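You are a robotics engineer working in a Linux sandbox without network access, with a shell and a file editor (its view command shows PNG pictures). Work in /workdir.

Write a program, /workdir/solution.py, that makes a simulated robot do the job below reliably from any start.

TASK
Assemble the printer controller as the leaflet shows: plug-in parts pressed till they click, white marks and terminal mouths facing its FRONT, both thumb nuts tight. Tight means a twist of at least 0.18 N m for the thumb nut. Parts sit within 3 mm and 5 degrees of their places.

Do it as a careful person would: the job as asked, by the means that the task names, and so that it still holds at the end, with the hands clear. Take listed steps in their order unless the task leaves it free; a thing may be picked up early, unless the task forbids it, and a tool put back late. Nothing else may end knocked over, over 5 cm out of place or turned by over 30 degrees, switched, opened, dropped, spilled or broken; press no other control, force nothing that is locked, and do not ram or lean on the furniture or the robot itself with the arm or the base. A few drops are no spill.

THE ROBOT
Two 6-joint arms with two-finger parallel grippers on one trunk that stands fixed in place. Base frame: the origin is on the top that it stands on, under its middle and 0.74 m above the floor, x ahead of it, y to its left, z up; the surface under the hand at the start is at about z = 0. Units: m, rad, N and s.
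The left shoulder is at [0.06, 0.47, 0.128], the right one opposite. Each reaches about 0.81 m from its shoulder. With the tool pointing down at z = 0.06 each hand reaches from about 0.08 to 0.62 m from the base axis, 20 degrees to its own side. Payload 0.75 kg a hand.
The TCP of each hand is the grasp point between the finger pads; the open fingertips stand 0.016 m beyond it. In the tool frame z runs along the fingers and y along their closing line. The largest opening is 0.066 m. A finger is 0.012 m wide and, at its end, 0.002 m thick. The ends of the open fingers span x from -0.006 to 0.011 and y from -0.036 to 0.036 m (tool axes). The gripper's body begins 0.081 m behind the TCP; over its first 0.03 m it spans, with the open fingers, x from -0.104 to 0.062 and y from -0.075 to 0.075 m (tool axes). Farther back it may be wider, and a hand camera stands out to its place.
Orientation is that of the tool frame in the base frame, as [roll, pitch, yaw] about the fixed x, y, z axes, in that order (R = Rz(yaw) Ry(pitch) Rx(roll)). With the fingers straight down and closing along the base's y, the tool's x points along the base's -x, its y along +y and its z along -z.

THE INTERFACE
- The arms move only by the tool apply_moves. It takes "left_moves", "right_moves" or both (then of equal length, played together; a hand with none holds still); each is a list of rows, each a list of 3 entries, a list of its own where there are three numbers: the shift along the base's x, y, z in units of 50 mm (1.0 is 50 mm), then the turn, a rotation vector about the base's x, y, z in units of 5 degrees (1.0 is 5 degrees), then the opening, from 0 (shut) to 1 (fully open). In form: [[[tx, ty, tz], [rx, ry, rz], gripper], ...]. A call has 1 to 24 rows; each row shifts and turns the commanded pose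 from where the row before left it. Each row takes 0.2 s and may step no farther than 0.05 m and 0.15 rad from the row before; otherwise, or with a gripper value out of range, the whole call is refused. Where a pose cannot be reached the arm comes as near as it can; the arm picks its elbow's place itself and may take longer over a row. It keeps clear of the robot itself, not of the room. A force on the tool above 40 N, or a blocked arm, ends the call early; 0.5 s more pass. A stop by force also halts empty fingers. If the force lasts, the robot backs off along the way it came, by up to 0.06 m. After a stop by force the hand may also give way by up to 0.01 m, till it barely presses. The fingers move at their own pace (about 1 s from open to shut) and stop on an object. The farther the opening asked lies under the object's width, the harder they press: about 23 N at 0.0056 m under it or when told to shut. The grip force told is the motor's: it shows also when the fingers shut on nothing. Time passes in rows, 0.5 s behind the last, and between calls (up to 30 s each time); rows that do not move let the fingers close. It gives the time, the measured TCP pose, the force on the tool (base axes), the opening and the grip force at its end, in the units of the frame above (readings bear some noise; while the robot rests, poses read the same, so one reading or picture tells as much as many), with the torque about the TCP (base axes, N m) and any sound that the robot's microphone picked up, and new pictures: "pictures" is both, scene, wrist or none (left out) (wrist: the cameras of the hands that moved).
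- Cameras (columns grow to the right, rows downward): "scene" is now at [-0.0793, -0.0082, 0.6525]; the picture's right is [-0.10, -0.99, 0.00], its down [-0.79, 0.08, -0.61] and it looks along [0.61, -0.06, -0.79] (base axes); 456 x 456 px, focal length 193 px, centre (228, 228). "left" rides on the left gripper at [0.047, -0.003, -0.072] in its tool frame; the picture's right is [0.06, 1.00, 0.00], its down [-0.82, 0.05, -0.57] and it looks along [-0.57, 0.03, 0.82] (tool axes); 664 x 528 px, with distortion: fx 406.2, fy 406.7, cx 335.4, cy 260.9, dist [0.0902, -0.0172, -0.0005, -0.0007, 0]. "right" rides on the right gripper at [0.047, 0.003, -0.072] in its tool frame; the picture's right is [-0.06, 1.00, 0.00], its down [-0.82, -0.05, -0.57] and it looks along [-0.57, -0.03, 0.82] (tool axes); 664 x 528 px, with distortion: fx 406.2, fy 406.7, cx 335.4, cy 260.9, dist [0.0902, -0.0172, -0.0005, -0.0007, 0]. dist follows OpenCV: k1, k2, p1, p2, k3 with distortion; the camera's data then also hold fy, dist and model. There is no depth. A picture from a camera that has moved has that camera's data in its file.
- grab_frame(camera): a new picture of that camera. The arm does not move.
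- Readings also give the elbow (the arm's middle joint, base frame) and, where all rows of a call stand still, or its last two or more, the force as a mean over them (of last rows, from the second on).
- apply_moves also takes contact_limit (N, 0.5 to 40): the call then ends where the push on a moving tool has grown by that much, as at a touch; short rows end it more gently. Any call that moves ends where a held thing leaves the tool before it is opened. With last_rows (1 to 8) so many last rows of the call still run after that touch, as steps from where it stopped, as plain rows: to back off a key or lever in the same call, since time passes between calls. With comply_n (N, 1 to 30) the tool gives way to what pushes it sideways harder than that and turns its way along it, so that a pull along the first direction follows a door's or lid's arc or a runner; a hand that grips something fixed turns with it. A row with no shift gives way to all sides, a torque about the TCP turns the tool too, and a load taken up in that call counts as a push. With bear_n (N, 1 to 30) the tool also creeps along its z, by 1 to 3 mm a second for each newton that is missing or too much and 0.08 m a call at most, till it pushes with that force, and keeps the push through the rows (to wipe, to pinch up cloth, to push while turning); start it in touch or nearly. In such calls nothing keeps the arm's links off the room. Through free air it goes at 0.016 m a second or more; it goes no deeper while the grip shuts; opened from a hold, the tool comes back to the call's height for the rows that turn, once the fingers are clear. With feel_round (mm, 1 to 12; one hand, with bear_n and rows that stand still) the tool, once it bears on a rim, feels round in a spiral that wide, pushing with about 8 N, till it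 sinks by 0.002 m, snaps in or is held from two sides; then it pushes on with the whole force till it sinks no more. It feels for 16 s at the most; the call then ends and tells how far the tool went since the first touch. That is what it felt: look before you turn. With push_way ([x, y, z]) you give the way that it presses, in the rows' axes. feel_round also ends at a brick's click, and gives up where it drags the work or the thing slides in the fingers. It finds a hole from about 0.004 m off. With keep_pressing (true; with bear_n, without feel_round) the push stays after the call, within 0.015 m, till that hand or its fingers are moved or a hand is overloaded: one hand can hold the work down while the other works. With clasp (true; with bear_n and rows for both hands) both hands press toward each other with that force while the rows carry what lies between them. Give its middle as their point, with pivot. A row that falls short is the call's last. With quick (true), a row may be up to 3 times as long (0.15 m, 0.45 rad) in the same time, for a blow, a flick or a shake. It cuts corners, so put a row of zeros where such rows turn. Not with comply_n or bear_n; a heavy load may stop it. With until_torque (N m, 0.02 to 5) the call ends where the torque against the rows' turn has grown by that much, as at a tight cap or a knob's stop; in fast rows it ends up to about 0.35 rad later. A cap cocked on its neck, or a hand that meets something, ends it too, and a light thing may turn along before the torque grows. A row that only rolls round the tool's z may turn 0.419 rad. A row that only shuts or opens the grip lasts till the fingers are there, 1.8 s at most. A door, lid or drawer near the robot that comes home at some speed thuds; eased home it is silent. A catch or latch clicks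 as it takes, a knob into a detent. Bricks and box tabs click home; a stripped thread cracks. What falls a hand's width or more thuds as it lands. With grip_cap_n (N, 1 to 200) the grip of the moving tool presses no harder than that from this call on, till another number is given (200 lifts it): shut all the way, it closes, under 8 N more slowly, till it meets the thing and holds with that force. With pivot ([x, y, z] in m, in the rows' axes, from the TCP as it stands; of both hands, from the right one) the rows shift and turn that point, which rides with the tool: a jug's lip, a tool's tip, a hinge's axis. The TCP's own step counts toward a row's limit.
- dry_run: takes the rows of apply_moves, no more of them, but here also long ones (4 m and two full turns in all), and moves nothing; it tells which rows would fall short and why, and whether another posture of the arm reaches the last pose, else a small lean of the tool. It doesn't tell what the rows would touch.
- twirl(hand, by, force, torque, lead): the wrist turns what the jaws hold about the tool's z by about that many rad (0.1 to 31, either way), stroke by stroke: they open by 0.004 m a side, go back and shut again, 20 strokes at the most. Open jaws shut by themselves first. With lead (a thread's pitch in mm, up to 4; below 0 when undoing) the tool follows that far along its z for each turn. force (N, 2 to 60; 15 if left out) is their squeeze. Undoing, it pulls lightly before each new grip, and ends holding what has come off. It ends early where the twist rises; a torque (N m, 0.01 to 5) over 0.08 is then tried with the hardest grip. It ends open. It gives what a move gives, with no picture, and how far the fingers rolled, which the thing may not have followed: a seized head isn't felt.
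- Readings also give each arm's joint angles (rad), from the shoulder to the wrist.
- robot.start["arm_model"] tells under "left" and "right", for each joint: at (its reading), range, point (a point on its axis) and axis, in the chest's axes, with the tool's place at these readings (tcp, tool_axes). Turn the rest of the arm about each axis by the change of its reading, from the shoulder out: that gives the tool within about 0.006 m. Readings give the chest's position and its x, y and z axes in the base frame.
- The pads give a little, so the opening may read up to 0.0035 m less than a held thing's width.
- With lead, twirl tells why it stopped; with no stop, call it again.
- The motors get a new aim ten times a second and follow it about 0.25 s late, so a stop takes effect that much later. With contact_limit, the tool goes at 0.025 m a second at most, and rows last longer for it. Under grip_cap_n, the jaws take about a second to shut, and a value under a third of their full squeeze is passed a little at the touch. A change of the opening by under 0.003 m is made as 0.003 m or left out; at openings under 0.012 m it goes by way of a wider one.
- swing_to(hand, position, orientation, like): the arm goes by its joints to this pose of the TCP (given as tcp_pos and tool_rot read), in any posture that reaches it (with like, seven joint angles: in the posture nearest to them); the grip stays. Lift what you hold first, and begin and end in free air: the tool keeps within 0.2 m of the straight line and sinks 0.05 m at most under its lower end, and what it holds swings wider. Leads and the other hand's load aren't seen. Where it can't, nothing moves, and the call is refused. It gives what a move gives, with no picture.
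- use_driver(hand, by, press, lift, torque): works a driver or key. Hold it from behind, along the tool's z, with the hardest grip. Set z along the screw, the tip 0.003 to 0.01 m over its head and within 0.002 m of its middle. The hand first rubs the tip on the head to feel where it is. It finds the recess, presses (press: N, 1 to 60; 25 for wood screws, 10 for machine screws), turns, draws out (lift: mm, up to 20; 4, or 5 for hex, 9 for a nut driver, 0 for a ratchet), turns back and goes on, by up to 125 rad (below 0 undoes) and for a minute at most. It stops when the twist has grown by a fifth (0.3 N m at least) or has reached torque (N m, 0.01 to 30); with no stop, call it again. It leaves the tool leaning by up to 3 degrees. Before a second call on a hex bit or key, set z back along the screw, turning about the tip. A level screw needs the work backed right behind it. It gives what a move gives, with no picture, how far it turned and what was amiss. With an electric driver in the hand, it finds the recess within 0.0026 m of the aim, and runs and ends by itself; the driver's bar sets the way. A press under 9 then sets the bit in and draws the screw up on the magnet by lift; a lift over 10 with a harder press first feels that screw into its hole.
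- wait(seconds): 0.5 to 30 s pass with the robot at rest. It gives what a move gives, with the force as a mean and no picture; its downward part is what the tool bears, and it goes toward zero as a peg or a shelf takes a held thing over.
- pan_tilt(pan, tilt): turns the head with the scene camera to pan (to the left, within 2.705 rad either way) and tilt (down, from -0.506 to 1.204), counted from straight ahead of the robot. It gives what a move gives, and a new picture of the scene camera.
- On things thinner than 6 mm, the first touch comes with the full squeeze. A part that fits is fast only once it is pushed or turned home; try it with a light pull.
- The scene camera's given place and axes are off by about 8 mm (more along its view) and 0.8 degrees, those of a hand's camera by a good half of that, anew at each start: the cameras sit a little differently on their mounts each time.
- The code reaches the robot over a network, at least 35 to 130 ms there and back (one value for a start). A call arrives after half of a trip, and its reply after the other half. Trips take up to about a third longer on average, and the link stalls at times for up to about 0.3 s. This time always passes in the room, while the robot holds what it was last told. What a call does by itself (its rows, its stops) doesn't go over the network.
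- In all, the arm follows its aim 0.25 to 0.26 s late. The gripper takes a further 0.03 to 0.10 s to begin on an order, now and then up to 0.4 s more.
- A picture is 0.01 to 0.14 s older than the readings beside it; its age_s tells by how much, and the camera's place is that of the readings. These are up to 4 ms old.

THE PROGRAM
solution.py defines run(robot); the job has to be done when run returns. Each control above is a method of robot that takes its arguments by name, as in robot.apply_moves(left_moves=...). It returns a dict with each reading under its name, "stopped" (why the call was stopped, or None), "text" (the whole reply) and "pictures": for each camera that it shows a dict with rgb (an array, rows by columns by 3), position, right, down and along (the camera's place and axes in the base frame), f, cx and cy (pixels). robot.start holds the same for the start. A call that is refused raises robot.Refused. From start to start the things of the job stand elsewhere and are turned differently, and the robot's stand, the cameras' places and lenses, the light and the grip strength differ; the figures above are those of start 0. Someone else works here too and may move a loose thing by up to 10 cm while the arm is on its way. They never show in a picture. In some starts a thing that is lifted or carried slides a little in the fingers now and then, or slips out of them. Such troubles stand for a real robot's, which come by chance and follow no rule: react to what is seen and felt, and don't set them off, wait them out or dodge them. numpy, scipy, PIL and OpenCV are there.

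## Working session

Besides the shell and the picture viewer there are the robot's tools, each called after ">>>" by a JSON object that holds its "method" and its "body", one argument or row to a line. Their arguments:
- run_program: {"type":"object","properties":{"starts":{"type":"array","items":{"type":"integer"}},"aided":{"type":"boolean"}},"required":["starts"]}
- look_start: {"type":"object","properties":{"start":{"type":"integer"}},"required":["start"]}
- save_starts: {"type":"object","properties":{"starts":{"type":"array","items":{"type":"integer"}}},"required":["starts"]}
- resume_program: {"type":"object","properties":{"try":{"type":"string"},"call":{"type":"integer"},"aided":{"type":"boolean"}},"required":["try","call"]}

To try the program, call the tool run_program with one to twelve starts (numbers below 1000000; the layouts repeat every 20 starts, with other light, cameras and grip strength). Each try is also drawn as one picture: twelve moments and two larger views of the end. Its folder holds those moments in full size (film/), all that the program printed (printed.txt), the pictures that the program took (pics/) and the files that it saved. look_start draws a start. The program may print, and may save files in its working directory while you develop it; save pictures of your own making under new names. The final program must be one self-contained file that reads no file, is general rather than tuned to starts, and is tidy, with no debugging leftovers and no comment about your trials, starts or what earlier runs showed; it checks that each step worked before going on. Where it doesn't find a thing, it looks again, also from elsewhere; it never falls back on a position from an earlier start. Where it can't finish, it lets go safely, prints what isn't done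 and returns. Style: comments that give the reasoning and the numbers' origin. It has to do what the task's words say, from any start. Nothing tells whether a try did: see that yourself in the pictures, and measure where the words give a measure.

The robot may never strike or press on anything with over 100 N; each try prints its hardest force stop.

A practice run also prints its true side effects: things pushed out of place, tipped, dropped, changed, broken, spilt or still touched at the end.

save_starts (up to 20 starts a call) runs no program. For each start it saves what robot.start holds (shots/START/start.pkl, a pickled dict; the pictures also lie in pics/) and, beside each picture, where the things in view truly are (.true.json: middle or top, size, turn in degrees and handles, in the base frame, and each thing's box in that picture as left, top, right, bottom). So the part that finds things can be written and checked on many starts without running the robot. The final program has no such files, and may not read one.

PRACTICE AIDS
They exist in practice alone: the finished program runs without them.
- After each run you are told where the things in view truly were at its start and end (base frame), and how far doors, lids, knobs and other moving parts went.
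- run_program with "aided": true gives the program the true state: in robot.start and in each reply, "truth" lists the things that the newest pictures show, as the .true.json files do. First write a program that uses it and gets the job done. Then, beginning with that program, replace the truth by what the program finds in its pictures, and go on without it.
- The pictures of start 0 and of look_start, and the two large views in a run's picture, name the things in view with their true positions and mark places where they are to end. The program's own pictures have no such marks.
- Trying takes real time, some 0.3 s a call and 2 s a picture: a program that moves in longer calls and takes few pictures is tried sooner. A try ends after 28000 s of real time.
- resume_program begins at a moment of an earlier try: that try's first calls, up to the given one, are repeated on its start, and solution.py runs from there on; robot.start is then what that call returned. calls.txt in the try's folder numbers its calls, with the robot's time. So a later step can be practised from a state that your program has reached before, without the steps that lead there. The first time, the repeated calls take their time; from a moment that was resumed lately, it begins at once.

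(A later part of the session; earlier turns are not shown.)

```bash
cd /workdir && cat src/i_parts.py
```

```text
# ------------------------------------------------------------ small parts

def directions(count):
    """Directions spread evenly over the sphere."""
    z, a = 1 - (2 * np.arange(count) + 1) / count, np.arange(count) * np.pi * (3 - 5 ** .5)
    return np.c_[np.sqrt(1 - z * z) * np.cos(a), np.sqrt(1 - z * z) * np.sin(a), z]


class Kind:
    """A kind of small part. alike are the turns that leave it as it was."""
    SIDES, SPOTS = directions(160), 80

    def __init__(self, name, pieces, count, colours, grips, alike=(np.eye(4),), round_=False, solid=None):
        self.name, self.pieces, self.count, self.colours = name, pieces, count, colours
        self.grips, self.alike, self.round = np.array(grips) * MM, np.array(alike), round_
        self.solid = solid or Solid(pieces, .7)
        self.middle, self.hull = self.solid.middle, self.solid.corners
        self.skin = skin(pieces, 3 if self.solid.radius < .05 else 10)
        spins = pose(about(Z, np.arange(0, 360, 15 if round_ else 360) * DEG))
        self.turns = (self.alike[:, None] @ spins).reshape(-1, 4, 4)

    def looks(self):
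        """For each side it may be seen from: spots that show, their materials and the area (mm2) of each."""
        steps = np.arange(-self.solid.radius, self.solid.radius, MM)
        rays, out = np.c_[grid(steps, steps) / .25, np.ones(len(steps) ** 2)], []
        for side in self.SIDES:
            M = pose(turn_onto(side, -Z), .25 * Z) @ pose(p=-self.middle)
            depth, face = self.solid.cast(M, rays)
            hit = np.flatnonzero(face >= 0)
            few = hit[np.linspace(0, len(hit) - 1, self.SPOTS).astype(int)]
            out.append((app(inv(M), rays[few] * depth[few, None]) - self.middle,
                        self.solid.materials[face[few]], len(hit) / self.SPOTS))
        spots, materials, area = map(np.array, zip(*out))
        return np.float32(spots), materials, area

    def attitudes(self):
        """Orientations to start a search from, some 20 degrees apart; the likeliest come exactly."""
        ups = np.vstack([np.eye(3), -np.eye(3), directions(90)])
        if self.round:
            return turn_onto(Z, np.vstack([ups, about(Z, np.arange(18) * 20 * DEG) @ X]))
        return (about(Z, np.arange(18) * 20 * DEG)[:, None] @ turn_onto(ups, Z)).reshape(-1, 3, 3)

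    def on_floor(self, R):
        """Poses in these orientations that touch z = 0, the part's middle over the origin."""
        p = -R @ self.middle
        p[..., 2] = -(R[..., 2, :] @ self.hull.T).min(-1)
        return pose(R, p)

    def rests(self):
        """The ways to stand on a flat floor, each with the tilt (rad) that the part falls back from."""
        rests = []
        for down in np.vstack([-np.eye(3), np.eye(3), ConvexHull(self.hull).equations[:, :3]]):
            rest = self.on_floor(turn_onto(down, -Z))
            corners, middle = app(rest, self.hull) / MM, app(rest, self.middle) / MM
            foot = cv2.convexHull(np.float32(corners[corners[:, 2] < .2, :2]))
            tipping = np.arctan2(cv2.pointPolygonTest(foot, (0, 0), True), middle[2])
            known = any(angle(rest[2, :3], (other @ self.turns)[:, 2, :3]).min() < 10 * DEG for other, _ in rests)
            if tipping > 9 * DEG and not known and (self.round or abs(down[:2]).min() < .01):
                rests.append((rest, tipping))
        return rests

    def apart(self, A, B):
        """The angle between two poses, as far as it makes a difference."""
        same = B @ self.alike
        if self.round:
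            return angle(A[:3, 2], same[:, :3, 2]).min()
        return norm(rotvec(same[:, :3, :3] @ A[:3, :3].T)).min()


DRIVER = Kind("motor driver", DRIVER_SHAPE, 5, (BLUE, PURPLE), [(0, 1.4, 15), (0, 0, 7)])
MODULE = Kind("network module", MODULE_SHAPE, 1, (BLUE,), [(0, 1.8, 13), (0, 0, 7)])
BLUE_FUSE = Kind("blue fuse", fuse_shape(BLUE), 1, (BLUE,), [(0, 0, 13)], (np.eye(4), HALF_TURN))
RED_FUSE = Kind("red fuse", fuse_shape(RED), 1, (RED,), [(0, 0, 13)], (np.eye(4), HALF_TURN))
TERMINAL = Kind("terminal block", TERMINAL_SHAPE, 4, (GREEN,), [(0, 0, 15)])
PILLAR = Kind("pillar", PILLAR_SHAPE, 2, (WHITE,), [(0, 0, 26), (0, 0, 17)], (np.eye(4), pose(about(X, np.pi), .034 * Z)), True)
NUT = Kind("thumb nut", NUT_SHAPE, 2, (DARK,), [(0, 0, 10)], round_=True)
MAIN_BOARD = Kind("main board", BOARD, 1, (), [(0, -3.1, 14)], solid=LANDMARKS["board"])
FAN_BRIDGE = Kind("fan bridge", BRIDGE, 1, (), [(0, 0, 10)], (np.eye(4), HALF_TURN), solid=LANDMARKS["bridge"])
PLUGS = [DRIVER, MODULE, BLUE_FUSE, RED_FUSE, TERMINAL]
KINDS = PLUGS + [PILLAR, NUT]


class Part:
    """A loose part as it was last seen. lead tells how far behind the best pose turned otherwise was."""

    def __init__(self, kind, T, merit=0., agreed=0., resting=False):
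        self.kind, self.T, self.merit, self.agreed, self.resting, self.lead = kind, T, merit, agreed, resting, 1.

    @property
    def middle(self):
        return app(self.T, self.kind.middle)

    @property
    def worth(self):
        """Its merit as a share of what a flawless match would have."""
        _, materials, area = self.kind.looks
        return self.merit / np.mean(Evidence.FOR[materials].sum(1) * area)

    @property
    def convincing(self):
        """Weak colours will do where the edges fit very well: the module shows only a thin blue rim."""
        return self.worth > .2 and self.agreed > .48 or self.worth > .07 and self.agreed > .65

    @property
    def tilt(self):
        return angle((self.T @ self.kind.alike)[:, :3, 2], Z).min()


class Evidence:
    """For each pixel of a picture (at half size), what it says for or against each material being there."""
    # Grey and dark are also the colours of the kit board and its shadows, so they prove less.
    FOR = np.float32([0, 1, 1, 1, 1, .5, .6, .8, .15, 0])
    AGAINST = np.float32([0, .7, .7, .7, .7, .3, .7, .5, .7, 0])

    def __init__(self, shot, things):
        self.shot, self.eye = shot, shot.T[:3, 3]
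        small = cv2.resize(shot.rgb, None, fx=.5, fy=.5, interpolation=cv2.INTER_AREA)
        fits = likeness(small / shot.white)
        fits[..., WHITE] = self.paleness(small)
        self.greenness = np.float16(small @ [-.5, 1, -.5])
        self.gain = np.float16(fits * self.FOR - (1 - fits) * self.AGAINST) * shot.free[::2, ::2, None]
        for pieces, T in things:
            self.explain(pieces, T)

    def paleness(self, small):
        """White plastic in the shade is no brighter than the kit board, but a trace less blue."""
        light, tint = tint_of(cv2.medianBlur(small, 3) / self.shot.white)
        warmth = np.float32(tint @ [16, -22])       # 0 for the kit board, 1 for white, 5 for the table
        bare = (norm(tint) < .03) & (light > .5)

        def behind(values, usual):
            levels = np.uint8(np.clip(np.where(bare, values - usual, 0) * 100 + 128, 0, 255))[::2, ::2].copy()
            return cv2.resize((cv2.medianBlur(levels, 25) - 128.) / 100, values.shape[::-1]) + usual

        usual_warmth, usual_light = (np.median(warmth[bare]), np.median(light[bare])) if bare.mean() > .1 else (0, 1)
        sign = ramp(warmth - behind(warmth, usual_warmth), .2, .55) + ramp(light / behind(light, usual_light), 1.1, 1.3)
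        return np.minimum(sign, 1) * ramp(light, .4, .6) * ramp(norm(tint - [.022, -.03]), .06, .035)

    def explain(self, pieces, T):
        """Pixels that a known thing accounts for speak for nothing else of its colours."""
        M = inv(self.shot.T) @ T
        if pieces is BOARD:
            # A terminal block that has fallen on the board is of a far stronger green.
            plate, pieces = self.shot.cover(pieces[:1], M)[::2, ::2] > 0, pieces[1:]
            if plate.any():
                keep = ramp(self.greenness[plate] / max(np.median(self.greenness[plate]), 10), 1.4, 1.8)
                self.gain[plate, GREEN] = np.minimum(self.gain[plate, GREEN], keep)
                self.gain[plate, DARK] = np.minimum(self.gain[plate, DARK], .6 - self.greenness[plate] / 20)
        colours = {piece[2] for piece in pieces}
        groups = [(pieces, range(HIDDEN) if pieces is LEAFLET else (DARK, WHITE, GREY, BRASS))] + [
            ([piece for piece in pieces if piece[2] in alike], alike)
            for alike in ((BLUE, PURPLE), (GREEN,), (RED,)) if colours.intersection(alike)]
        for group, materials in groups:
            covered = self.shot.cover(group, M, 8 if pieces is LEAFLET else 3)[::2, ::2] > 0
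            for material in materials:
                self.gain[covered, material] = np.minimum(self.gain[covered, material], 0)

    def merit(self, kind, R, middles):
        """The evidence (mm2) for a part in each of these orientations and places."""
        spots, materials, area = kind.looks
        side = (np.einsum("ni,nij->nj", self.eye - middles, R) @ kind.SIDES.T).argmax(1)
        back = inv(self.shot.T)
        P = spots[side] @ np.float32(back[:3, :3] @ R).swapaxes(1, 2) + np.float32(app(back, middles))[:, None]
        u, v = (np.clip(P[..., k] / P[..., 2] * np.float32(self.shot.f[k] / 2) + np.float32(self.shot.c[k] / 2 + .25),
                        0, self.gain.shape[1 - k] - 1).astype(np.int32) for k in (0, 1))
        return self.gain[v, u, materials[side]].sum(1, dtype=np.float32) * area[side]

    def sees(self, point, radius=.012):
        """The share of a ball round this point that shows."""
        P = app(inv(self.shot.T), point) + radius * np.array([[0, 0, 0], X, -X, Y, -Y])
        return self.shot.shows(P).mean()


def best_evidence(evidence, point):
    """The nearest pictures that show this point, if possible from different sides."""
    shown = [(e.sees(point) ** 2 / norm(e.eye - point), e) for e in evidence]
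    shown, chosen = [[worth, e] for worth, e in shown if worth > 1.2], []
    while shown and len(chosen) < (6 if len(evidence) <= 6 else 4):
        shown.sort(key=lambda entry: entry[0])
        chosen.append(shown.pop()[1])
        for entry in shown:
            entry[0] *= .6 + .4 * ramp(angle(entry[1].eye - point, chosen[-1].eye - point), 0, .4)
    return chosen


def sites(evidence, points, materials, radius=.007):
    """How strongly the pictures agree on a patch of these materials round each point."""
    total, seen, least = np.zeros(len(points)), np.zeros(len(points)), np.ones(len(points))
    for e in evidence:
        P = app(inv(e.shot.T), points)
        shown = np.flatnonzero(e.shot.shows(P) & (P[:, 2] < .4))
        if len(shown):
            size = int(radius * e.shot.f[0] / np.median(P[shown, 2])) | 1
            patch = np.float32(np.maximum(e.gain[..., materials].max(-1), 0)) / e.FOR[materials[0]]
            u, v = (e.shot.project(P[shown]) / 2).astype(int).T
            strength = cv2.blur(patch, (size, size))[v, u]
            total[shown] += strength
            seen[shown] += 1
            least[shown] = np.minimum(least[shown], strength)
    return (total + least * (seen > 0)) / (seen + 2)


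def search(kind, evidence, point, floor):
    """The pose of a part of this kind near the point that the pictures support best.

    Many poses are scored by their colours, the best are improved by random steps,
    and the edges are fitted last. This is done once with the part resting on one
    of its faces, as most do, and once with it tilted at will.
    """
    rng = np.random.default_rng(0)

    def lowest(R):
        return (R[:, 2] @ (kind.hull - kind.middle).T).min(1)

    def merit(R, middles):
        # A part neither sinks into the floor nor hovers above what stands round it.
        above = (middles[:, 2] + lowest(R) - floor[0]) / MM
        wrong = np.maximum(-1 - above, 0) + np.maximum(above - (floor[1] - floor[0]) / MM - 1, 0)
        return np.mean([e.merit(kind, R, middles) for e in evidence], 0) - 15 * wrong

    def climb(R, middles, axes):
        middles[:, 2] = np.clip(middles[:, 2], floor[0] - lowest(R), floor[1] - lowest(R))
        scores = merit(R, middles)
        for k, keep in enumerate((90, 60, 40, 24, 16, 12)):
            best = np.argsort(-scores)[:keep]
            size = np.r_[0, np.ones(600 // keep)][:, None] * .75 ** k
            steps = rng.normal(size=(2, keep, len(size), 3)) * size
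            R = (rot(steps[0] * axes * 9 * DEG) @ R[best, None]).reshape(-1, 3, 3)
            middles = (middles[best, None] + steps[1] * 2.5 * MM).reshape(-1, 3)
            scores = merit(R, middles)
            best = scores.reshape(keep, -1).argmax(1) + np.arange(keep) * len(size)
            R, middles, scores = R[best], middles[best], scores[best]
        poses = []
        for k in np.argsort(-scores)[:np.sum(scores >= scores.max() - .4 * abs(scores.max()))]:
            T = pose(R[k], middles[k] - R[k] @ kind.middle)
            if all(kind.apart(T, other) > 15 * DEG for other in poses):
                poses.append(T)
        return poses[:3]

    def fitted(T, resting):
        tilt = .01 if resting else .2
        fit = Fit(kind.solid, [e.shot for e in evidence], T, (5, 4, 3, 2), (.002, .002, .002, tilt, tilt, .2))
        colours = merit(fit.T[None, :3, :3], app(fit.T, kind.middle)[None])[0]
        # With two more ways to adapt, a tilted pose has to be clearly the better one.
        return Part(kind, fit.T, max(colours, 0) * (.4 + fit.agreed) * (1 if resting else .92), fit.agreed, resting)

    R = np.array([about(Z, yaw * DEG) @ rest[:3, :3] for rest, _ in kind.rests for yaw in range(0, 360, 15)])
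    around = point * [1, 1, 0] + grid(*[np.arange(-.014, .015, .0035)] * 2, [0])
    level = climb(np.repeat(R, len(around), 0), np.tile(around, (len(R), 1)), Z)
    starts = np.repeat([point, app(level[0], kind.middle)], 1 + 1000 // len(kind.attitudes), 0)
    middles = np.repeat(starts, len(kind.attitudes), 0)
    tilted = climb(np.tile(kind.attitudes, (len(starts), 1, 1)), middles + rng.normal(0, .002, middles.shape), 1)
    found = [fitted(T, True) for T in level] + [fitted(T, False) for T in tilted]
    best = max(found, key=lambda part: part.merit)
    # Little tells a part's front from its back, and a round part's ends from each other.
    twin = about(X if kind.round else Z, np.pi)
    found.append(fitted(best.T @ pose(twin, kind.middle - twin @ kind.middle), best.resting))
    best = max(found, key=lambda part: part.merit)
    rivals = [part.merit for part in found if kind.apart(part.T, best.T) > 40 * DEG]
    best.lead = 1 - max(rivals, default=0) / max(best.merit, 1)
    return best


def floor_under(room, point):
    """The lowest and the highest that a part near this point can rest on."""
    near = room.height(point + grid(*[np.arange(-.018, .019, .002)] * 2, [0]))
    return near.min(), min(near.max(), near.min() + .035)


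def find_parts(evidence, room, points):
    """The parts near these points, and the places that look like one but fit none.

    room holds what they may rest on. The colours are gone through from the plainest
    to the faintest. Each part found explains its pixels, lest they be taken for another.
    """
    found, hints = [], []
    points = points[room.height(points) < .035]
    ground = np.min([room.height(points + step) for step in grid([-.004, 0, .004], [-.004, 0, .004], [0])], 0)
    points = np.vstack([points + (ground + z)[:, None] * Z for z in (.005, .012, .019)])
    for colour in (GREEN, RED, BLUE, DARK, WHITE):
        kinds = [kind for kind in KINDS if kind.colours[0] == colour]
        materials = sorted({m for kind in kinds for m in kind.colours})
        strength, failed = sites(evidence, points, materials), 0
        while strength.max(initial=0) > .1 and failed < 5:
            point = points[strength.argmax()]
            near = norm((points - point)[:, :2]) < .012
            point = np.average(points[near], 0, strength[near] ** 4)
            strength[near], chosen = 0, best_evidence(evidence, point)
            options = [search(kind, chosen, point, floor_under(room, point)) for kind in kinds if chosen]
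            part = max(options, key=lambda part: part.merit, default=None)
            if not part or not part.convincing or any(norm(part.middle - other.middle) < .009 for other in found):
                failed += 1
                hints.append((colour, point))
                trace("rejected", point=point, part=part and (part.kind.name, part.worth, part.agreed))  #dev
                continue
            found.append(part)
            for e in evidence:
                e.explain(part.kind.pieces, part.T)
            near = (norm(points - part.middle) < .05) & (strength > 0)
            strength[near] = sites(evidence, points[near], materials)
    return found, hints
```

```bash
cd /workdir && cat src/k_bench.py; cat dev/ck.py dev/x4.py dev/mk.py dev/rec.py dev/tv.py dev/lib.py
```

```text
# ------------------------------------------------------------------ bench

class Bench:
    """What is known of the table: the arms' errors, the large things and the small parts."""
    PARKED = {side: ik(side, pose(DOWN, (.3, SHOULDER[side][1], .25))) for side in SHOULDER}
    USUAL = (-.06, -.46), (.58, .2)     # the small parts' half of the kit board and the table round it

    def __init__(self, robot):
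        self.robot = robot
        self.arms = {side: Arm(robot, side) for side in SHOULDER}
        self.left, self.right = self.arms.values()
        self.places, self.leaflet = {}, None
        self.parts, self.hints = [], []     # hints are spots of a part's colour that no part fitted
        self.mounted = []                   # pairs of a kind and its pose on the chassis
        self.glances = 0                    # seeds the choice of viewpoints, so that each look differs

    def things(self, without=()):
        things = [(ROBOT, np.eye(4)), (LEAFLET, self.leaflet)]
        things += [(LANDMARKS[name].pieces, T) for name, T in self.places.items() if name not in without]
        things += [(kind.pieces, self.places["chassis"] @ T) for kind, T in self.mounted]
        return things + [(part.kind.pieces, part.T) for part in self.parts if part not in without]

    def room(self, without=()):
        return Room(self.things(without))

    def park(self, arm):
        if abs(arm.q - self.PARKED[arm.side]).max() > .1:
            arm.travel(self.room(), self.PARKED[arm.side])

    def make_way_for(self, arm):
        self.park(self.left if arm is self.right else self.right)

    def look_over(self):
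        """With the arms out of the way, find the large things from the head."""
        unknown = Room([(ROBOT, np.eye(4)), ([block(350, 0, 500, 900, 0, 80, DARK)], np.eye(4))])
        for arm in self.arms.values():
            arm.travel(unknown, self.PARKED[arm.side])
        for pan, tilt in ((0, 1.05), (0, .9), (.2, 1.15), (-.2, 1.15)):
            self.robot.pan_tilt(pan=pan, tilt=tilt)
            self.robot.wait(seconds=.5)
            found = overview(self.robot.grab_frame(camera="scene")["pictures"]["scene"])
            if found:
                view, self.places = found
                self.leaflet = find_leaflet(view, self.places["kit"]).T
                return
        raise Trouble("the kit is not in sight")

    def varied_shots(self, arm, targets, count):
        """Pictures of these places from postures as unlike each other as can be."""
        room = self.room()
        q, _ = arm.viewpoints(room, np.repeat(targets, 400, 0), .25, 32)
        q = q[abs(q[:, 5]) < 2]
        weighed, chosen = q * [4, 3, 2, 1.5, 2, 1], [arm.effort(q).argmin()]
        while len(chosen) < count:
            chosen.append(norm(weighed[:, None] - weighed[chosen]).min(1).argmax())
        shots, q = [], list(q[chosen])
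        while q:
            arm.travel(room, q.pop(arm.effort(np.array(q)).argmin()), 32)
            shots.append(arm.look())
        return shots

    def bare_points(self):
        """Points of the kit board on which none of the large things stands."""
        points = app(self.places["kit"], grid(np.arange(-.35, .351, .01), np.arange(-.13, .131, .01), [0]))
        return points[self.room().height(points, 16) < KIT_TOP + MM]

    def calibrate(self):
        """Let each hand camera look at the large things, and so find their places and the arms' errors."""
        arms, rough, bare = list(self.arms.values()), dict(self.places), self.bare_points()
        kit = rough["kit"]
        middle, shots, sightings = self.places["chassis"][:3, 3], [], []
        for arm, side in ((self.left, -1), (self.right, 1)):
            targets = np.vstack([app(self.places["kit"], [(side * x, y, 0) for x in (.2, .28) for y in (-.06, .04)]), middle])
            own = self.varied_shots(arm, targets, 8)
            if arm is self.left:
                self.park(arm)
            seen = [(shot, app(inv(shot.T), bare)) for shot in own]
            arm.white = arm.white * bare_colour(np.vstack([s.colours(s.project(P[s.shows(P)])) for s, P in seen]))
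            sightings += sight_fingers([shot.refresh() for shot in own])
            shots += own
        known, votes = list(sightings), dict.fromkeys(self.places, 0)
        adjust(arms, self.places, rough, sightings)
        for shot in shots:
            unsure = len({id(s.q) for s in sightings if s.arm is shot.arm}) < 4
            sightings += sight_landmarks(shot.refresh(), self.places, votes, unsure)
            for name in [name for name in votes if votes[name] < 0]:
                votes[name], rough[name] = -votes[name], rough[name] @ HALF_TURN
                for s in sightings:
                    s.M = s.M @ HALF_TURN if s.name == name else s.M
            adjust(arms, self.places, rough, sightings)
        # Now that the arms are known, every match starts close to the truth.
        sightings = known + [s for shot in shots for s in sight_landmarks(shot.refresh(), self.places, votes, False)]
        misses = norm(adjust(arms, self.places, rough, sightings))
        self.leaflet = self.places["kit"] @ (HALF_TURN if rough["kit"][:3, 0] @ kit[:3, 0] < 0 else np.eye(4)) @ inv(kit) @ self.leaflet
        trace("calibrated", arms={a.side: (a.given_mount, a.errors, a.white) for a in arms}, places=dict(self.places), leaflet=self.leaflet, misses=misses, votes=votes, names=[(s.arm.side, s.name) for s in sightings])  #dev
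        return [shot.refresh() for shot in shots]

    def take_stock(self, shots, points):
        """Put the small parts that these pictures show at these points in the place of those known there."""
        tree = cKDTree(points[:, :2])
        self.parts = [part for part in self.parts if tree.query(part.middle[:2])[0] > 3 * MM]
        self.hints = [hint for hint in self.hints if tree.query(hint[1][:2])[0] > 3 * MM]
        things = [(KIT[1:] if pieces is KIT else pieces, T) for pieces, T in self.things()]
        found, hints = find_parts([Evidence(shot, things) for shot in shots], self.room(self.parts), points)
        self.parts += [part for part in found if all(norm(part.middle - old.middle) > .009 for old in self.parts)]
        self.hints += hints
        trace("stock", parts=[(p.kind.name, p.T, p.worth, p.agreed, p.lead) for p in found], shots=len(shots))  #dev

    def survey(self, lower, upper, distance=.23, shots=()):
        """Look at every point of this stretch of table from two sides, and find the parts there."""
        arm = self.left if lower[1] + upper[1] > .08 else self.right
        self.make_way_for(arm)
        self.glances += 1
        room, rng, shots = self.room(), np.random.default_rng(self.glances), list(shots)
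        points = grid(*(np.arange(a, b, .02) for a, b in zip(lower, upper)), [0])
        points[:, 2] = room.height(points) + .008
        points = points[points[:, 2] < .04]
        arm.set_opening(arm.OPEN)
        q, cameras = arm.viewpoints(room, rng.choice(points, 1500), distance, 32, self.glances)
        cameras = np.vstack([np.reshape([shot.T for shot in shots], (-1, 4, 4)), cameras])
        P, eyes = app(inv(cameras), points), cameras[:, :3, 3]
        sees = (shots or [arm.look()])[0].shows(P) & (norm(P) < distance + .07) & room.in_sight(eyes, points)
        ways, first, count = unit(eyes[:, None] - points), np.zeros_like(points), np.zeros(len(points))
        chosen = []
        for k in range(len(shots) + min(25, len(q))):
            news = sees & (count < 2) & (np.sum(ways * first, -1) < np.cos(15 * DEG))
            if k >= len(shots):
                k = news.sum(1).argmax()
                if news[k].sum() < 3:
                    break
                chosen.append(q[k - len(shots)])
            first[news[k]] = ways[k, news[k]]
            count += news[k]
        while chosen:
            path = arm.route(room, chosen.pop(arm.effort(np.array(chosen)).argmin()), 32)
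            if path is not None:
                arm.follow(path)
                shots.append(arm.look())
        self.take_stock(shots, grid(*(np.arange(a, b, .003) for a, b in zip(lower, upper)), [0]))

    def look_round(self, point):
        """Survey as far as someone may have moved a part, or as it may have bounced."""
        self.survey(point[:2] - .12, point[:2] + .12, .19)

    def close_shots(self, point, count=3, distance=.14, unlike=()):
        """Pictures of this point from near by, from sides well apart from each other and from earlier shots."""
        self.glances += 1
        room, options = self.room(), []
        for arm in self.arms.values():
            if not len(arm.load):
                q, cameras = arm.viewpoints(room, np.tile(point, (1500, 1)), distance, 16, self.glances)
                free = room.in_sight(cameras[:, :3, 3], point[None])[:, 0]
                at_hand = abs(arm.q - self.PARKED[arm.side]).max() > .1
                options.append((min(free.sum(), 300) * (2.5 if at_hand else 1), arm, q[free], unit(cameras[free, :3, 3] - point)))
        _, arm, q, ways = max(options, key=lambda option: option[0])
        if len(q) < 10:
            if distance > .33:
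                raise Trouble("a place cannot be looked at")
            return self.close_shots(point, count, distance + .03, unlike)
        self.make_way_for(arm)
        arm.opening, shots = arm.OPEN, list(unlike)
        for _ in range(count):
            apart = np.min([np.full(len(q), 40 * DEG)] + [angle(ways, shot.T[:3, 3] - point) for shot in shots], 0)
            k = (apart - .15 * arm.effort(q) - ramp(angle(ways, Z), 35 * DEG, 80 * DEG)).argmax()
            arm.travel(room, q[k])
            shots.append(arm.look())
        return shots

    def inspect(self, point, kind):
        """The part of this kind at the point, or None; its neighbours are noted too."""
        points, shots = grid(*[np.arange(-.04, .04, .003)] * 2, [0]), []
        for _ in range(2):
            shots = self.close_shots(point, unlike=shots)
            self.take_stock(shots, points[norm(points) < .04] + point * [1, 1, 0])
            near = [part for part in self.parts if part.kind is kind and norm(part.middle - point) < .03]
            part = min(near, key=lambda part: norm(part.middle - point), default=None)
            if part is None or part.lead > .1 and part.agreed > .55:
                break
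        return part

    def searches(self, kind):
        """Look for a kind of part ever farther afield, pausing after each look."""
        x, y = self.places["chassis"][:2, 3]
        for stretch in (None, self.USUAL, ((x - .1, y - .13), (x + .1, y + .13), .17), ((-.06, .1), (.62, .5)),
                        ((.15, -.7), (.7, -.4)), ((-.06, -.46), (.3, .1), .18), ((.28, -.46), (.62, .1), .18)):
            if stretch:
                yield self.survey(*stretch)
            for colour, point in [hint for hint in self.hints if hint[0] in kind.colours][:6]:
                yield self.inspect(point, kind)

    def solid_of(self, name):
        if name != "chassis":
            return LANDMARKS[name]
        return Solid(CHASSIS + [piece for kind, T in self.mounted for piece in moved(kind.pieces, T)], 2)

    def find_again(self, name, point):
        """Find a large thing within 0.13 m of the point, turned by up to 45 degrees from how it was last seen."""
        solid, last = self.solid_of(name), self.places[name]
        last = flat(*point[:2], last[2, 3], yaw_of(last))
        steps = grid(*[np.arange(-.13, .131, .004)] * 2, np.arange(-45, 46, 3) * DEG)
        moves = pose(about(Z, steps[:, 2]), steps * [1, 1, 0])
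        for distance in (.26, .32):
            shots = self.close_shots(point, 2, distance)
            fits = [Fit(solid, shots, self.places[name], (12, 8, 5, 3, 2), (.01, .05))]
            if fits[0].agreed < .55:
                for shot in shots:
                    M = inv(shot.T) @ last
                    fits += [Fit(solid, shots, shot.T @ change @ M, (16, 12, 8, 5, 3, 2), (.02, .2))
                             for change in best_changes(shot, [(solid, last)], M @ moves @ inv(M), 4)]
            fit = max(fits, key=lambda fit: fit.merit * (fit.count > 150))
            trace("found", name=name, T=fit.T, T0=self.places[name], agreed=fit.agreed, count=fit.count)  #dev
            if fit.agreed > .48 and fit.count > 150:
                self.places[name] = flat(*fit.T[:2, 3], KIT_TOP, yaw_of(fit.T)) if name == "chassis" else fit.T
                return fit.T
        raise Trouble(f"the {name} is not in sight")

    def spots(self):
        """Free, level places to set a part down at: one that both arms reach, and one for each alone."""
        room = self.room()
        points = grid(np.arange(.12, .5, .01), np.arange(-.35, .351, .01), [0])
        points[:, 2] = room.height(points)
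        ring = grid(*[np.arange(-.02, .021, .01)] * 2, [0])
        level = (room.height(points[:, None] + ring).min(1) > points[:, 2] - MM) & (points[:, 2] < KIT_TOP + MM)
        points = points[level & (room.height(points, 32) < points[:, 2] + MM)]
        crowded = .05 * (room.height(points, 50) > points[:, 2] + .012)
        return [points[(norm(points[:, :2] - near) + crowded).argmin()] for near in ((.24, 0), (.3, -.2), (.3, .2))]
import pickle,glob,traceback
ALL=KINDS+[MAIN_BOARD,FAN_BRIDGE]
def checkpoint(b):
    r=b.right.note(b.robot.wait(seconds=.5)); b.left.note(r)
    d=dict(arms={h:(a.given_mount,a.errors,a.white,a.slack,a.opening) for h,a in b.arms.items()},places=b.places,leaflet=b.leaflet,glances=b.glances,
      parts=[(ALL.index(p.kind),p.T,p.merit,p.agreed,p.lead) for p in b.parts],mounted=[(ALL.index(k),T) for k,T in b.mounted],done=[SEATS.index(s) for s in b.done],key=np.r_[r['left_tcp_pos'],r['right_tcp_pos'],r['clock']*1e-4])
    os.makedirs('/workdir/dev/ckpt',exist_ok=True); pickle.dump(d,open('/workdir/dev/ckpt/%d_%d.pkl'%(os.getpid(),r['clock']*10),'wb')); trace('ckpt',done=len(b.done),**{k:d[k] for k in('arms','places','leaflet','parts','mounted')})
def restore(robot):
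    r=robot.start
    if r['clock']<1: return None
    key=np.r_[r['left_tcp_pos'],r['right_tcp_pos'],r['clock']*1e-4]; d=min((pickle.load(open(f,'rb')) for f in glob.glob('/workdir/dev/ckpt/*.pkl')),key=lambda d:norm(d['key']-key)); print('restored',norm(d['key']-key))
    r['pictures']={h:dict(right=X,down=Y,along=Z,position=0*X) for h in SHOULDER}; b=Job(robot)
    for h,(m,e,w,s,o) in d['arms'].items(): a=b.arms[h]; a.given_mount,a.white,a.slack,a.opening=m,w,s,o; a.set_errors(e)
    b.places,b.leaflet,b.glances=d['places'],d['leaflet'],d['glances']; b.parts=[Part(ALL[p[0]],*p[1:]) for p in d['parts']]; b.mounted=[(ALL[k],T) for k,T in d['mounted']]; b.done=[SEATS[k] for k in d['done']]
    trace('ckpt',done=len(b.done),**{k:d[k] for k in('arms','places','leaflet','parts','mounted')}); return b
def run(robot):
    b=restore(robot)
    if b is None:
        b=Job(robot); b.look_over(); shots=b.calibrate(); b.survey(b.right,(-.06,-.46),(.58,.2),[s for s in shots if s.arm is b.right]); del shots; checkpoint(b)
    for k in (0,3,7,11,14):
        seat=SEATS[k]; trace('seat',k=k)
        if seat in b.done: continue
        try: b.mount(seat); b.done.append(seat)
        except Exception as e:
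            trace('trouble',text=traceback.format_exc()[-600:])
            if k==0: return
            for a in b.arms.values():
                if a.opening==0: a.set_opening(.04); a.load=np.zeros((0,3)); a.slide_to(shifted(a.tool,.04*Z))
        checkpoint(b)
"mk.py [exp.py]: solution.py = src + recording (+ experiment);  mk.py final: without the dev lines"
import glob,sys
s=''.join(open(f).read() for f in sorted(glob.glob('/workdir/src/*.py')))
if sys.argv[1:]==['final']: s=''.join(l for l in s.splitlines(True) if not l.rstrip().endswith('#dev'))
else:
    s="import os,sys; os.environ['OMP_NUM_THREADS']=os.environ['OPENBLAS_NUM_THREADS']='1'; sys.path.insert(0,'/workdir/dev')\nimport rec as _rec\ntrace=_rec.trace\n"+s
    for f in sys.argv[1:]: s+='\n\n'+open('/workdir/dev/'+f).read()
    s+='\n\n_run=run\ndef run(robot): cv2.setNumThreads(1); _run(_rec.Rec(robot))\n'
open('/workdir/solution.py','w').write(s); compile(s,'s','exec'); print(len(s.splitlines()),'lines')
import pickle, time, numpy as np, cv2, glob, os
def strip(r):
    r=dict(r); r['pictures']={k:{a:b for a,b in p.items() if a!='rgb'} for k,p in (r.get('pictures') or {}).items()}; return r
class Rec:
    "records every call (without the pixels, which the run folder holds anyway)"
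    def __init__(s,robot):
        live.append(s); s._r=robot; s.start=robot.start; s.Refused=robot.Refused; s._f=open('rec.pkl','wb'); s.tag=''; s.n=0; s._put('start',{},robot.start)
    def _put(s,name,kw,r): pickle.dump((name,kw,strip(r) if isinstance(r,dict) else r,s.tag,time.time(),time.process_time()),s._f); s._f.flush()
    def __getattr__(s,name):
        def f(**kw):
            s.n+=1
            try: r=getattr(s._r,name)(**kw)
            except s.Refused as e: s._put(name,kw,str(e)); raise
            s._put(name,kw,r); return r
        return f
def load(d):
    d=d if os.path.isdir(d) else '/workdir/runs/'+d; out=[]
    with open(d+'/rec.pkl','rb') as f:
        while True:
            try: name,kw,r,tag,t,cpu=pickle.load(f)
            except Exception: break
            if not isinstance(r,dict): r={'refused':r,'pictures':{}}
            r.update(call=name,kw=kw,tag=tag,real=t,cpu=cpu,n=len(out),dir=d); out.append(r)
    for cam in ('scene','left','right'):
        for r,f in zip([r for r in out if cam in r['pictures']],sorted(glob.glob(d+'/pics/*_%s.png'%cam),key=lambda f:int(os.path.basename(f).split('_')[0]))): r['pictures'][cam]['file']=f
    return out
def pic(r,cam):
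    p=dict(r['pictures'][cam]); p['rgb']=np.ascontiguousarray(cv2.imread(p['file'])[:,:,::-1]); return p
_t=None; live=[]
def trace(kind,**kw):
    global _t
    if not live: return
    if _t is None: _t=open('trace.pkl','wb')
    pickle.dump(dict(kw,kind=kind,n=live[0].n),_t); _t.flush()
def traces(d):
    d=d if os.path.isdir(d) else '/workdir/runs/'+d; out=[]
    with open(d+'/trace.pkl','rb') as f:
        while True:
            try: out.append(pickle.load(f))
            except Exception: return out
"tv.py run [from_n [to_n]]: the trace in short"
from lib import *
import re
def g6(T,T0=np.eye(4),pivot=None):
    g=gap_between(T,T0,T0[:3,3] if pivot is None else pivot); return '[%5.1f %5.1f %5.1f | %5.1f %5.1f %5.1f]'%(*g[:3]/MM,*g[3:]/DEG)
def said(t):
    return ' '.join(l for l in t.splitlines() if not re.match(r'(clock|left_|right_|chest|head|truth|picture|camera)',l))[:330]
if __name__=='__main__':
  run=sys.argv[1]; lo=int(sys.argv[2]) if len(sys.argv)>2 else 0; hi=int(sys.argv[3]) if len(sys.argv)>3 else 1e9
  for t in traces(run):
    k,n=t['kind'],t['n']
    if not lo<=n<=hi or k in('send','settle','rejected','calibrated'): continue
    if k=='ckpt': print(n,'ckpt',t['done'])
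    elif k=='stock': print(n,'stock',t['shots'],'; '.join('%s %.0f,%.0f t%.0f w%.2f a%.2f l%.1f'%(p[0][:8],*p[1][:2,3]/MM,angle(p[1][:3,2],Z)/DEG,*p[2:]) for p in t['parts']))
    elif k=='move': print(n,'move',t['name'],t['side'],'final' if t['final'] else 'via','cost %.1f tilt %.0f lean %.0f/%.0f w %.1f gap %.1f'%(t['cost'],t['tilt']/DEG,angle((t['start']@t['grasp'])[:3,2],-Z)/DEG,angle((t['end']@t['grasp'])[:3,2],-Z)/DEG,t['width']/MM,t['gap']/MM),'tip',app(t['grasp'],TIP)/MM,'y',t['grasp'][:3,1])
    elif k in('before','held','chassis'): print(n,k,g6(t['T'],t['T0']),'a %.2f n %d'%(t['agreed'],t['count']),'w %.1f'%(t['width']/MM) if 'width' in t else '')
    elif k=='gripped': print(n,k,'%.1f of %.1f'%(t['width']/MM,t['due']/MM),t['slip'][:3]/MM)
    elif k=='state': print(n,t['what'],g6(t['T']),t['stopped'] or '',said(t['text']))
    elif k=='result': print(n,k,g6(t['T']),'a %.2f'%t['agreed'])
    else: print(n,k,*[(a,np.round(b,4)) if isinstance(b,(float,np.ndarray)) else b for a,b in t.items() if a not in('kind','n')])
import os; os.environ['OMP_NUM_THREADS']=os.environ['OPENBLAS_NUM_THREADS']='1'
import glob, pickle, time, sys
for _f in sorted(glob.glob('/workdir/src/*.py')): exec(compile(open(_f).read(),_f,'exec'))
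from rec import load, pic, trace, traces
np.set_printoptions(precision=2,suppress=True,linewidth=200)
def save(n,im): cv2.imwrite('/workdir/pics/'+n+'.png',np.ascontiguousarray(im[:,:,::-1]))
def tile(ims,n):
    h=max(i.shape[0] for i in ims); w=max(i.shape[1] for i in ims)
    ims=[np.pad(i,((0,h-i.shape[0]),(0,w-i.shape[1]),(0,0))) for i in ims]; ims+=[np.zeros_like(ims[0])]*(-len(ims)%n)
    return np.vstack([np.hstack(ims[k:k+n]) for k in range(0,len(ims),n)])
def readT(r,h): return pose(Rotation.from_euler('xyz',r[h+'_tool_rot']).as_matrix(),r[h+'_tcp_pos'])
def camT(p):
    u,_,v=np.linalg.svd(np.array([p['right'],p['down'],p['along']]).T); return pose(u@v,p['position'])
def draw(v,items=(),k=1,gamma=.75,im=None,at=None,half=60):
    "items: (solid,T world); at: crop round this world point"
    o=np.zeros(2); src=v.rgb
    if at is not None:
        o=np.clip(np.round(v.pixels(at)),0,v.size)-half; src=np.pad(src,((half,half),(half,half),(0,0)))[int(o[1])+half:int(o[1])+3*half,int(o[0])+half:int(o[0])+3*half]
    im=cv2.resize((255*(src/255.)**gamma).astype(np.uint8),None,fx=k,fy=k,interpolation=cv2.INTER_CUBIC)
    for S,T in items:
        M=inv(v.T)@T; i,n,m=S.edges(v,M)
        for u in (v.project(app(M,S.points[i]))-o+.5)*k-.5: cv2.circle(im,(int(round(u[0])),int(round(u[1]))),0,(255,255,0),-1)
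    return im
def fitcad(make,P,free,sets,reaches=(4,3,3,2,2),step=1.,leeway=(.002,.05),prior=1.):
    "sets: [views,T,args]; poses free, shape shared"
    P=dict(P); nf=len(free)
    for reach in reaches:
        H=np.eye(nf)/prior**2; g=np.zeros(nf); ag=[]; cache={}
        for st in sets:
            A=[];Bm=[];W=[];E=[]; vs,T,args=st[:3]; lw=st[3] if len(st)>3 else leeway
            f=Fit.__new__(Fit); f.T=T; f.pivot=None; pairs=[]
            for v,a in zip(vs,args or [()]*len(vs)):
                if a not in cache:
                    S=Solid(make(P,*a),step); d=[]
                    for k in free:
                        e=(Solid(make({**P,k:P[k]+.01},*a),1e3).ends-S.ends)/.01; d.append(e[S.edge,0]*(1-S.share[:,None])+e[S.edge,1]*S.share[:,None])
                    cache[a]=S,np.array(d).reshape(nf,-1,3)
                S,d=cache[a]
                if f.pivot is None: f.pivot=app(T,S.middle)
                M=inv(v.T)@T; i,n,m=S.edges(v,M)
                if len(i)<8: continue
                px=v.project(app(M,S.points[i])); off,sure=seek_edges(v,px,n,m,reach); e,J,_=f.misses(v,S.points[i],n,px+off[:,None]*n,sure)
                A.append(J); Bm.append(np.einsum('ni,kni->nk',J[:,:3]@T[:3,:3],d[:,i])); W.append(sure/(1+(e/max(.7,.4*reach))**2)**2/4); E.append(e)
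            if not A: continue
            A,Bm,W,E=map(np.concatenate,(A,Bm,W,E)); Ai=np.linalg.inv(A.T@(A*W[:,None])+np.diag(np.repeat(lw,6//len(lw))**-2.)); C=A.T@(Bm*W[:,None]); b=A.T@(W*E)
            H+=Bm.T@(Bm*W[:,None])-C.T@Ai@C; g+=Bm.T@(W*E)-C.T@Ai@b; ag.append((st,Ai,C,b,f.pivot,np.mean((abs(E)<1)&(W>.02))))
        dx=np.linalg.solve(H,g)
        for k,a in zip(free,dx): P[k]+=a
        for st,Ai,C,b,pv,_ in ag: st[1]=nudge(st[1],Ai@(b-C@dx),pv)
    sd=np.sqrt(np.diag(np.linalg.inv(H)))
    print(', '.join('%s=%.2f(%.2f)'%(k,P[k],s) for k,s in zip(free,sd))); print('agreed',np.round([a[-1] for a in ag],2)[:30])
    return P
def calibrated(s):
    L=load(f'009_start{s}'); c,places=pickle.load(open(f'/workdir/dev/cal{s}.pkl','rb')); arms={}
    for h,(m,e,w) in c.items(): a=arms[h]=Kinematics(h,m); a.set_errors(e); a.white=w
    return L,arms,places,lambda r,h: Shot(arms[h],pic(r,h),ik(h,readT(r,h)),r[h+'_grip_width'])
GOOD=(2,6,8,10,13,16,18,19)
def truth_parts(L,places):
    "true small parts, shifted into the calibrated frame"
    tr={}
    for r in L:
        for t in r.get('truth',[]):
            if max(t['size'])<.04: tr[(t['name'],*np.round(t['centre'],3))]=t
    b=[u for r in L for u in r.get('truth',[]) if u['name']=='main board'][0]; G=places['board']@inv(flat(*b['centre'][:2],.021,b['yaw']*DEG))
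    return [dict(t,c=app(G,np.array(t['centre'])),a=t['yaw']*DEG+yaw_of(G)) for t in tr.values()]
class Run:
    "a run with its calibration; R.shot(n) is the picture of call n"
    def __init__(s,run):
        s.L,s.tr=load(run),traces(run); c=[t for t in s.tr if t['kind'] in('ckpt','calibrated')][0]; s.places,s.leaflet=c['places'],c['leaflet']; s.arms={}
        for h,v in c['arms'].items(): a=s.arms[h]=Kinematics(h,v[0]); a.set_errors(v[1]); a.white=v[2]
        s.pics=[r['n'] for r in s.L if r['n'] and any(h in r['pictures'] for h in s.arms)]
    def shot(s,n):
        r=s.L[n]; h=[h for h in s.arms if h in r['pictures']][0]; return Shot(s.arms[h],pic(r,h),read_joints(r,h),r[h+'_grip_width'])
    def last(s,n,k=1): return [s.shot(m) for m in [m for m in s.pics if m<=n][-k:]]
    def of(s,kind): return [t for t in s.tr if t['kind']==kind]
KIND={k.name:k for k in KINDS+[MAIN_BOARD,FAN_BRIDGE]}
```

```bash
cd /workdir && cat src/e_overview.py src/f_calibration.py; ls dev/ckpt; ls runs; df -h /workdir /tmp | head; free -m
```

```text
# --------------------------------------------------------------- overview
CELL = 4 * MM       # about one pixel of the head camera
TABLE_X, TABLE_Y = np.arange(0, .8, CELL), np.arange(-.64, .64, CELL)


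def given_pose(picture):
    u, _, v = np.linalg.svd(np.array([picture["right"], picture["down"], picture["along"]]).T)
    return pose(u @ v, picture["position"])


def bare_colour(colours):
    """The kit board's own colour among pixels on it: the things on it are darker."""
    light = colours.min(1)
    low, high = np.percentile(light, [55, 90])
    return np.float32(np.median(colours[(light >= low) & (light <= high)], 0))


def laid_flat(view, z):
    return view.colours(view.pixels(grid(TABLE_X, TABLE_Y, [z]))).reshape(len(TABLE_X), -1, 3)


def oblong_in(match, wide, deep, z):
    """Merit and pose of the oblong that has the most of the match inside and the least round it."""
    half = int(np.hypot(wide, deep) / 2 * MM / CELL) + 5
    steps, tried = np.arange(-half, half + 1) * CELL / MM, []
    spots = grid(steps, steps).reshape(len(steps), -1, 2)
    for yaw in np.arange(-180, 0, 2) * DEG:
        out = (abs(spots @ about(Z, yaw)[:2, :2]) - [wide / 2, deep / 2]).max(-1)
        inside, rim = ramp(out, 2, -2), ramp(out, -2, 2) * (out < 16)
        merit = cv2.filter2D(np.float32(match), -1, inside / inside.sum() - rim / rim.sum(),
                             borderType=cv2.BORDER_CONSTANT)
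        i, j = np.unravel_index(merit.argmax(), merit.shape)
        tried.append((merit[i, j], TABLE_X[i], TABLE_Y[j], yaw))
    merit, x, y, yaw = max(tried)
    return merit, flat(x, y, z, yaw)


def overview(picture):
    """Rough poses of the large things from the head camera, or None; half turns are left open."""
    near, tried = (TABLE_X[:, None] < .56) & (abs(TABLE_Y) < .46), []
    for farther in (-.04, -.02, 0, .02, .04):       # the camera's place is least sure along its view
        view = View(picture, given_pose(picture) @ pose(p=farther * Z))
        colours = laid_flat(view, KIT_TOP)
        tint = colours / (colours.sum(2, keepdims=True) + .05)
        # About half of what lies within reach is wooden table, the warmer half.
        warmth = tint[..., 0] - tint[..., 2]
        table = np.median(tint[near & (warmth > np.percentile(warmth[near], 60))], 0)
        tried.append((*oblong_in(ramp(norm(tint - table), .03, .06), 740, 300, KIT_TOP), view, colours))
    merit, kit, view, colours = max(tried, key=lambda t: t[0])
    out = (abs(app(inv(kit), grid(TABLE_X, TABLE_Y, [0]))[:, :2]) - [.37, .15]).max(1).reshape(near.shape)
    view.white = view.white * bare_colour(colours[out < 0])
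    view.T = kit @ inv(Fit(Solid(KIT[:1], 4), [view], kit, (4, 3, 2), (.01, .02)).T) @ view.T
    fits = likeness(laid_flat(view, .02)) * (out < .08)[..., None]
    found = {"kit": (merit, kit), "chassis": oblong_in(fits[..., DARK], 216, 148, KIT_TOP),
             "board": oblong_in(fits[..., GREEN], 192, 124, .021),
             "bridge": oblong_in(fits[..., RED] + fits[..., BRASS], 192, 44, .019)}
    if min(merit for merit, _ in found.values()) < .25:
        return None
    return view, {name: T for name, (_, T) in found.items()}


def find_leaflet(view, kit):
    """The leaflet leans on the table somewhere behind the kit board."""
    solid = Solid(LEAFLET, 4)
    fits = [Fit(solid, [view], kit @ pose(p=(x, y, -KIT_TOP)), (8, 5, 3, 2), (.03, .03, 1e-5, 1e-5, 1e-5, .05))
            for x in np.arange(-.15, .16, .03) for y in (.18, .22)]
    return max(fits, key=lambda fit: fit.agreed)


# ------------------------------------------------------------ calibration

class Kinematics:
    """Where an arm's tool and camera truly are, given the joint angles that it reads.

    The errors are an offset in each joint, a shift and turn of the camera on
    its mount and a shift and turn of the shoulder. SPREAD holds their usual
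    sizes; together they make the millimetres and 2 to 6 degrees of the data sheet.
    """
    SPREAD = np.r_[np.array([1.5, .7, .7, 4, 1.5, 1.5]) * DEG, [5 * MM] * 3, [.4 * DEG] * 3,
                   6 * MM, 6 * MM, 3 * MM, [.4 * DEG] * 3]

    def __init__(self, side, given_mount):
        self.side, self.given_mount, self.white = side, given_mount, np.float32([160] * 3)
        self.set_errors(np.zeros(18))

    def set_errors(self, errors):
        self.errors = errors
        self.mount = self.given_mount @ pose(rot(errors[9:12]), errors[6:9])
        self.base = nudge(np.eye(4), errors[12:18], SHOULDER[self.side])

    def tool_at(self, q):
        return self.base @ fk(self.side, q + self.errors[:6])

    def camera_at(self, q):
        return self.tool_at(q) @ self.mount

    def joints_for(self, T):
        return ik(self.side, inv(self.base) @ T) - self.errors[:6]


class Shot(View):
    """A hand camera's picture, with the joint angles and the opening it was taken at."""

    def __init__(self, arm, picture, q, width):
        super().__init__(picture, None)
        self.arm, self.q, self.width = arm, q, width
        self.refresh()

    def refresh(self):
        """Take over what is now known of the arm."""
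        self.T, self.white, self.free = self.arm.camera_at(self.q), self.arm.white, self.lit
        self.hide(fingers(self.width / MM), inv(self.arm.mount), 6)
        return self


class Sighting:
    """A fitted thing as the camera saw it, and how far that can be trusted in each way."""

    def __init__(self, name, shot, fit):
        self.name, self.arm, self.q = name, shot.arm, shot.q
        self.M, self.pivot = inv(shot.T) @ fit.T, app(inv(shot.T), fit.pivot)
        R = np.kron(np.eye(2), shot.T[:3, :3])
        # However sharp the picture, the error model itself is good to 0.3 mm and 0.1 degrees only.
        doubt = np.linalg.inv(R.T @ fit.firmness @ R + np.eye(6)) + np.diag(np.repeat([.3 * MM, .1 * DEG], 3) ** 2)
        self.scale = np.linalg.cholesky(np.linalg.inv(doubt)).T


def adjust(arms, places, rough, sightings):
    """The arms' errors and the places of the things on the table that explain all sightings best."""
    names = list(places)
    # The head camera's rough places share a large error and have small ones of their own.
    spread = np.r_[np.tile(Kinematics.SPREAD, len(arms)), .03, .03, .03, np.tile([.004, .004, .03], len(names))]
    groups = [[s for s in sightings if s.arm is arm] for arm in arms]
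    groups = [[np.array([getattr(s, key) for s in group]) for key in ("q", "M", "pivot", "scale", "name")]
              for group in groups]

    def misses(values):
        errors, moves = np.split(values * spread, [18 * len(arms)])
        shared, *own_moves = [flat(x, y, 0, yaw) for x, y, yaw in moves.reshape(-1, 3)]
        for name, move in zip(names, own_moves):
            places[name] = shared @ rough[name] @ move
        out = [values]
        for arm, own, (q, M, pivot, scale, seen) in zip(arms, errors.reshape(-1, 18), groups):
            arm.set_errors(own)
            if len(q):
                tools = arm.tool_at(q)
                things = np.array([places.get(name, tool) for name, tool in zip(seen, tools)])
                D = inv(tools @ arm.mount) @ things @ inv(M)
                gap = np.c_[np.einsum("nij,nj->ni", D[:, :3, :3], pivot) + D[:, :3, 3] - pivot, rotvec(D[:, :3, :3])]
                miss = np.einsum("nij,nj->ni", scale, gap)
                size = np.sum(miss ** 2, 1, keepdims=True) / 30 + 1e-9      # a false match counts little
                out.append((miss * np.sqrt(np.log1p(size) / size)).ravel())
        return np.concatenate(out)

    guess = np.r_[np.concatenate([arm.errors for arm in arms]), np.zeros(3 + 3 * len(names))] / spread
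    return misses(least_squares(misses, guess, method="lm", ftol=1e-4).x)[len(guess):].reshape(-1, 6)


def sight_fingers(shots):
    """The open fingers show where the camera sits on its mount.

    They stay put and are dark, so the brightest of several pictures outlines them best.
    """
    view = copy.copy(shots[0])
    view.rgb, view.free = np.max([shot.rgb for shot in shots], 0), view.lit
    solid, steps = Solid(fingers(view.width / MM), .3), np.arange(-15, 16) * MM
    tool = view.T @ inv(view.arm.mount)
    change = best_changes(view, [(solid, tool)], pose(p=grid(steps, steps, steps[::2])))[0]
    fit = Fit(solid, [view], view.T @ change @ inv(view.T) @ tool, (8, 5, 3, 2), (.004, .006), app(tool, .01 * Z))
    return [Sighting("fingers", view, fit)] if fit.agreed > .5 else []


def sight_landmarks(shot, places, votes, rough):
    """Sightings of the large things in one picture.

    With a rough arm the picture is first swung until their colours fall into
    place. Each is tried both ways round; votes count which way fitted better.
    """
    changes = [np.eye(4)]
    if rough:
        swing = np.arange(-10, 10.1, .8) * DEG
        things = [(LANDMARKS[name], T) for name, T in places.items()]
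        changes += best_changes(shot, things, pose(rot(grid(swing, swing, swing[::2]))), 2)
    tried = []
    for change in changes:
        found = {}
        for name, T in places.items():
            ways = [T, T @ HALF_TURN] if abs(votes[name]) < 200 and name != "bridge" else [T]
            found[name] = [Fit(LANDMARKS[name], [shot], shot.T @ change @ inv(shot.T) @ way,
                               (12, 8, 5, 3, 2) if rough else (5, 3, 2), (.01, .04)) for way in ways]
        tried.append((sum(max(0, *(fit.merit for fit in fits)) for fits in found.values()), found))
    sightings = []
    for name, fits in max(tried, key=lambda t: t[0])[1].items():
        best = max(fits, key=lambda fit: fit.merit)
        if best.count > 50 and best.agreed > .55:
            votes[name] += fits[0].merit - fits[-1].merit
            if best is not fits[0]:
                best.T = best.T @ HALF_TURN
            sightings.append(Sighting(name, shot, best))
    return sightings
4990_2506.pkl
5002_2376.pkl
5006_2467.pkl
5180_3089.pkl
5180_4232.pkl
5180_5535.pkl
5180_7176.pkl
5180_8024.pkl
002_start13
003_start1
004_start1
005_start1
005_start16
005_start5
006_start1
007_start1
008_start1
009_start0
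009_start10
009_start13
009_start16
009_start17
009_start18
009_start19
009_start2
009_start4
009_start5
009_start6
009_start8
010_start13
010_start4
011_start4
012_start4
013_start4
013_start5
014_start4
014_start5
015_start5
016_start4
016_start5
017_start4
017_start5
018_start2
018_start4
018_start6
019_start2
019_start4
019_start6
020_start2
Filesystem      Size  Used Avail Use% Mounted on
/dev/vda        252G  2.7G   79G   4% /
/dev/vda        252G  2.7G   79G   4% /
               total        used        free      shared  buff/cache   available
Mem:            3987         285        3786          13          78        3701
Swap:              0           0           0
```

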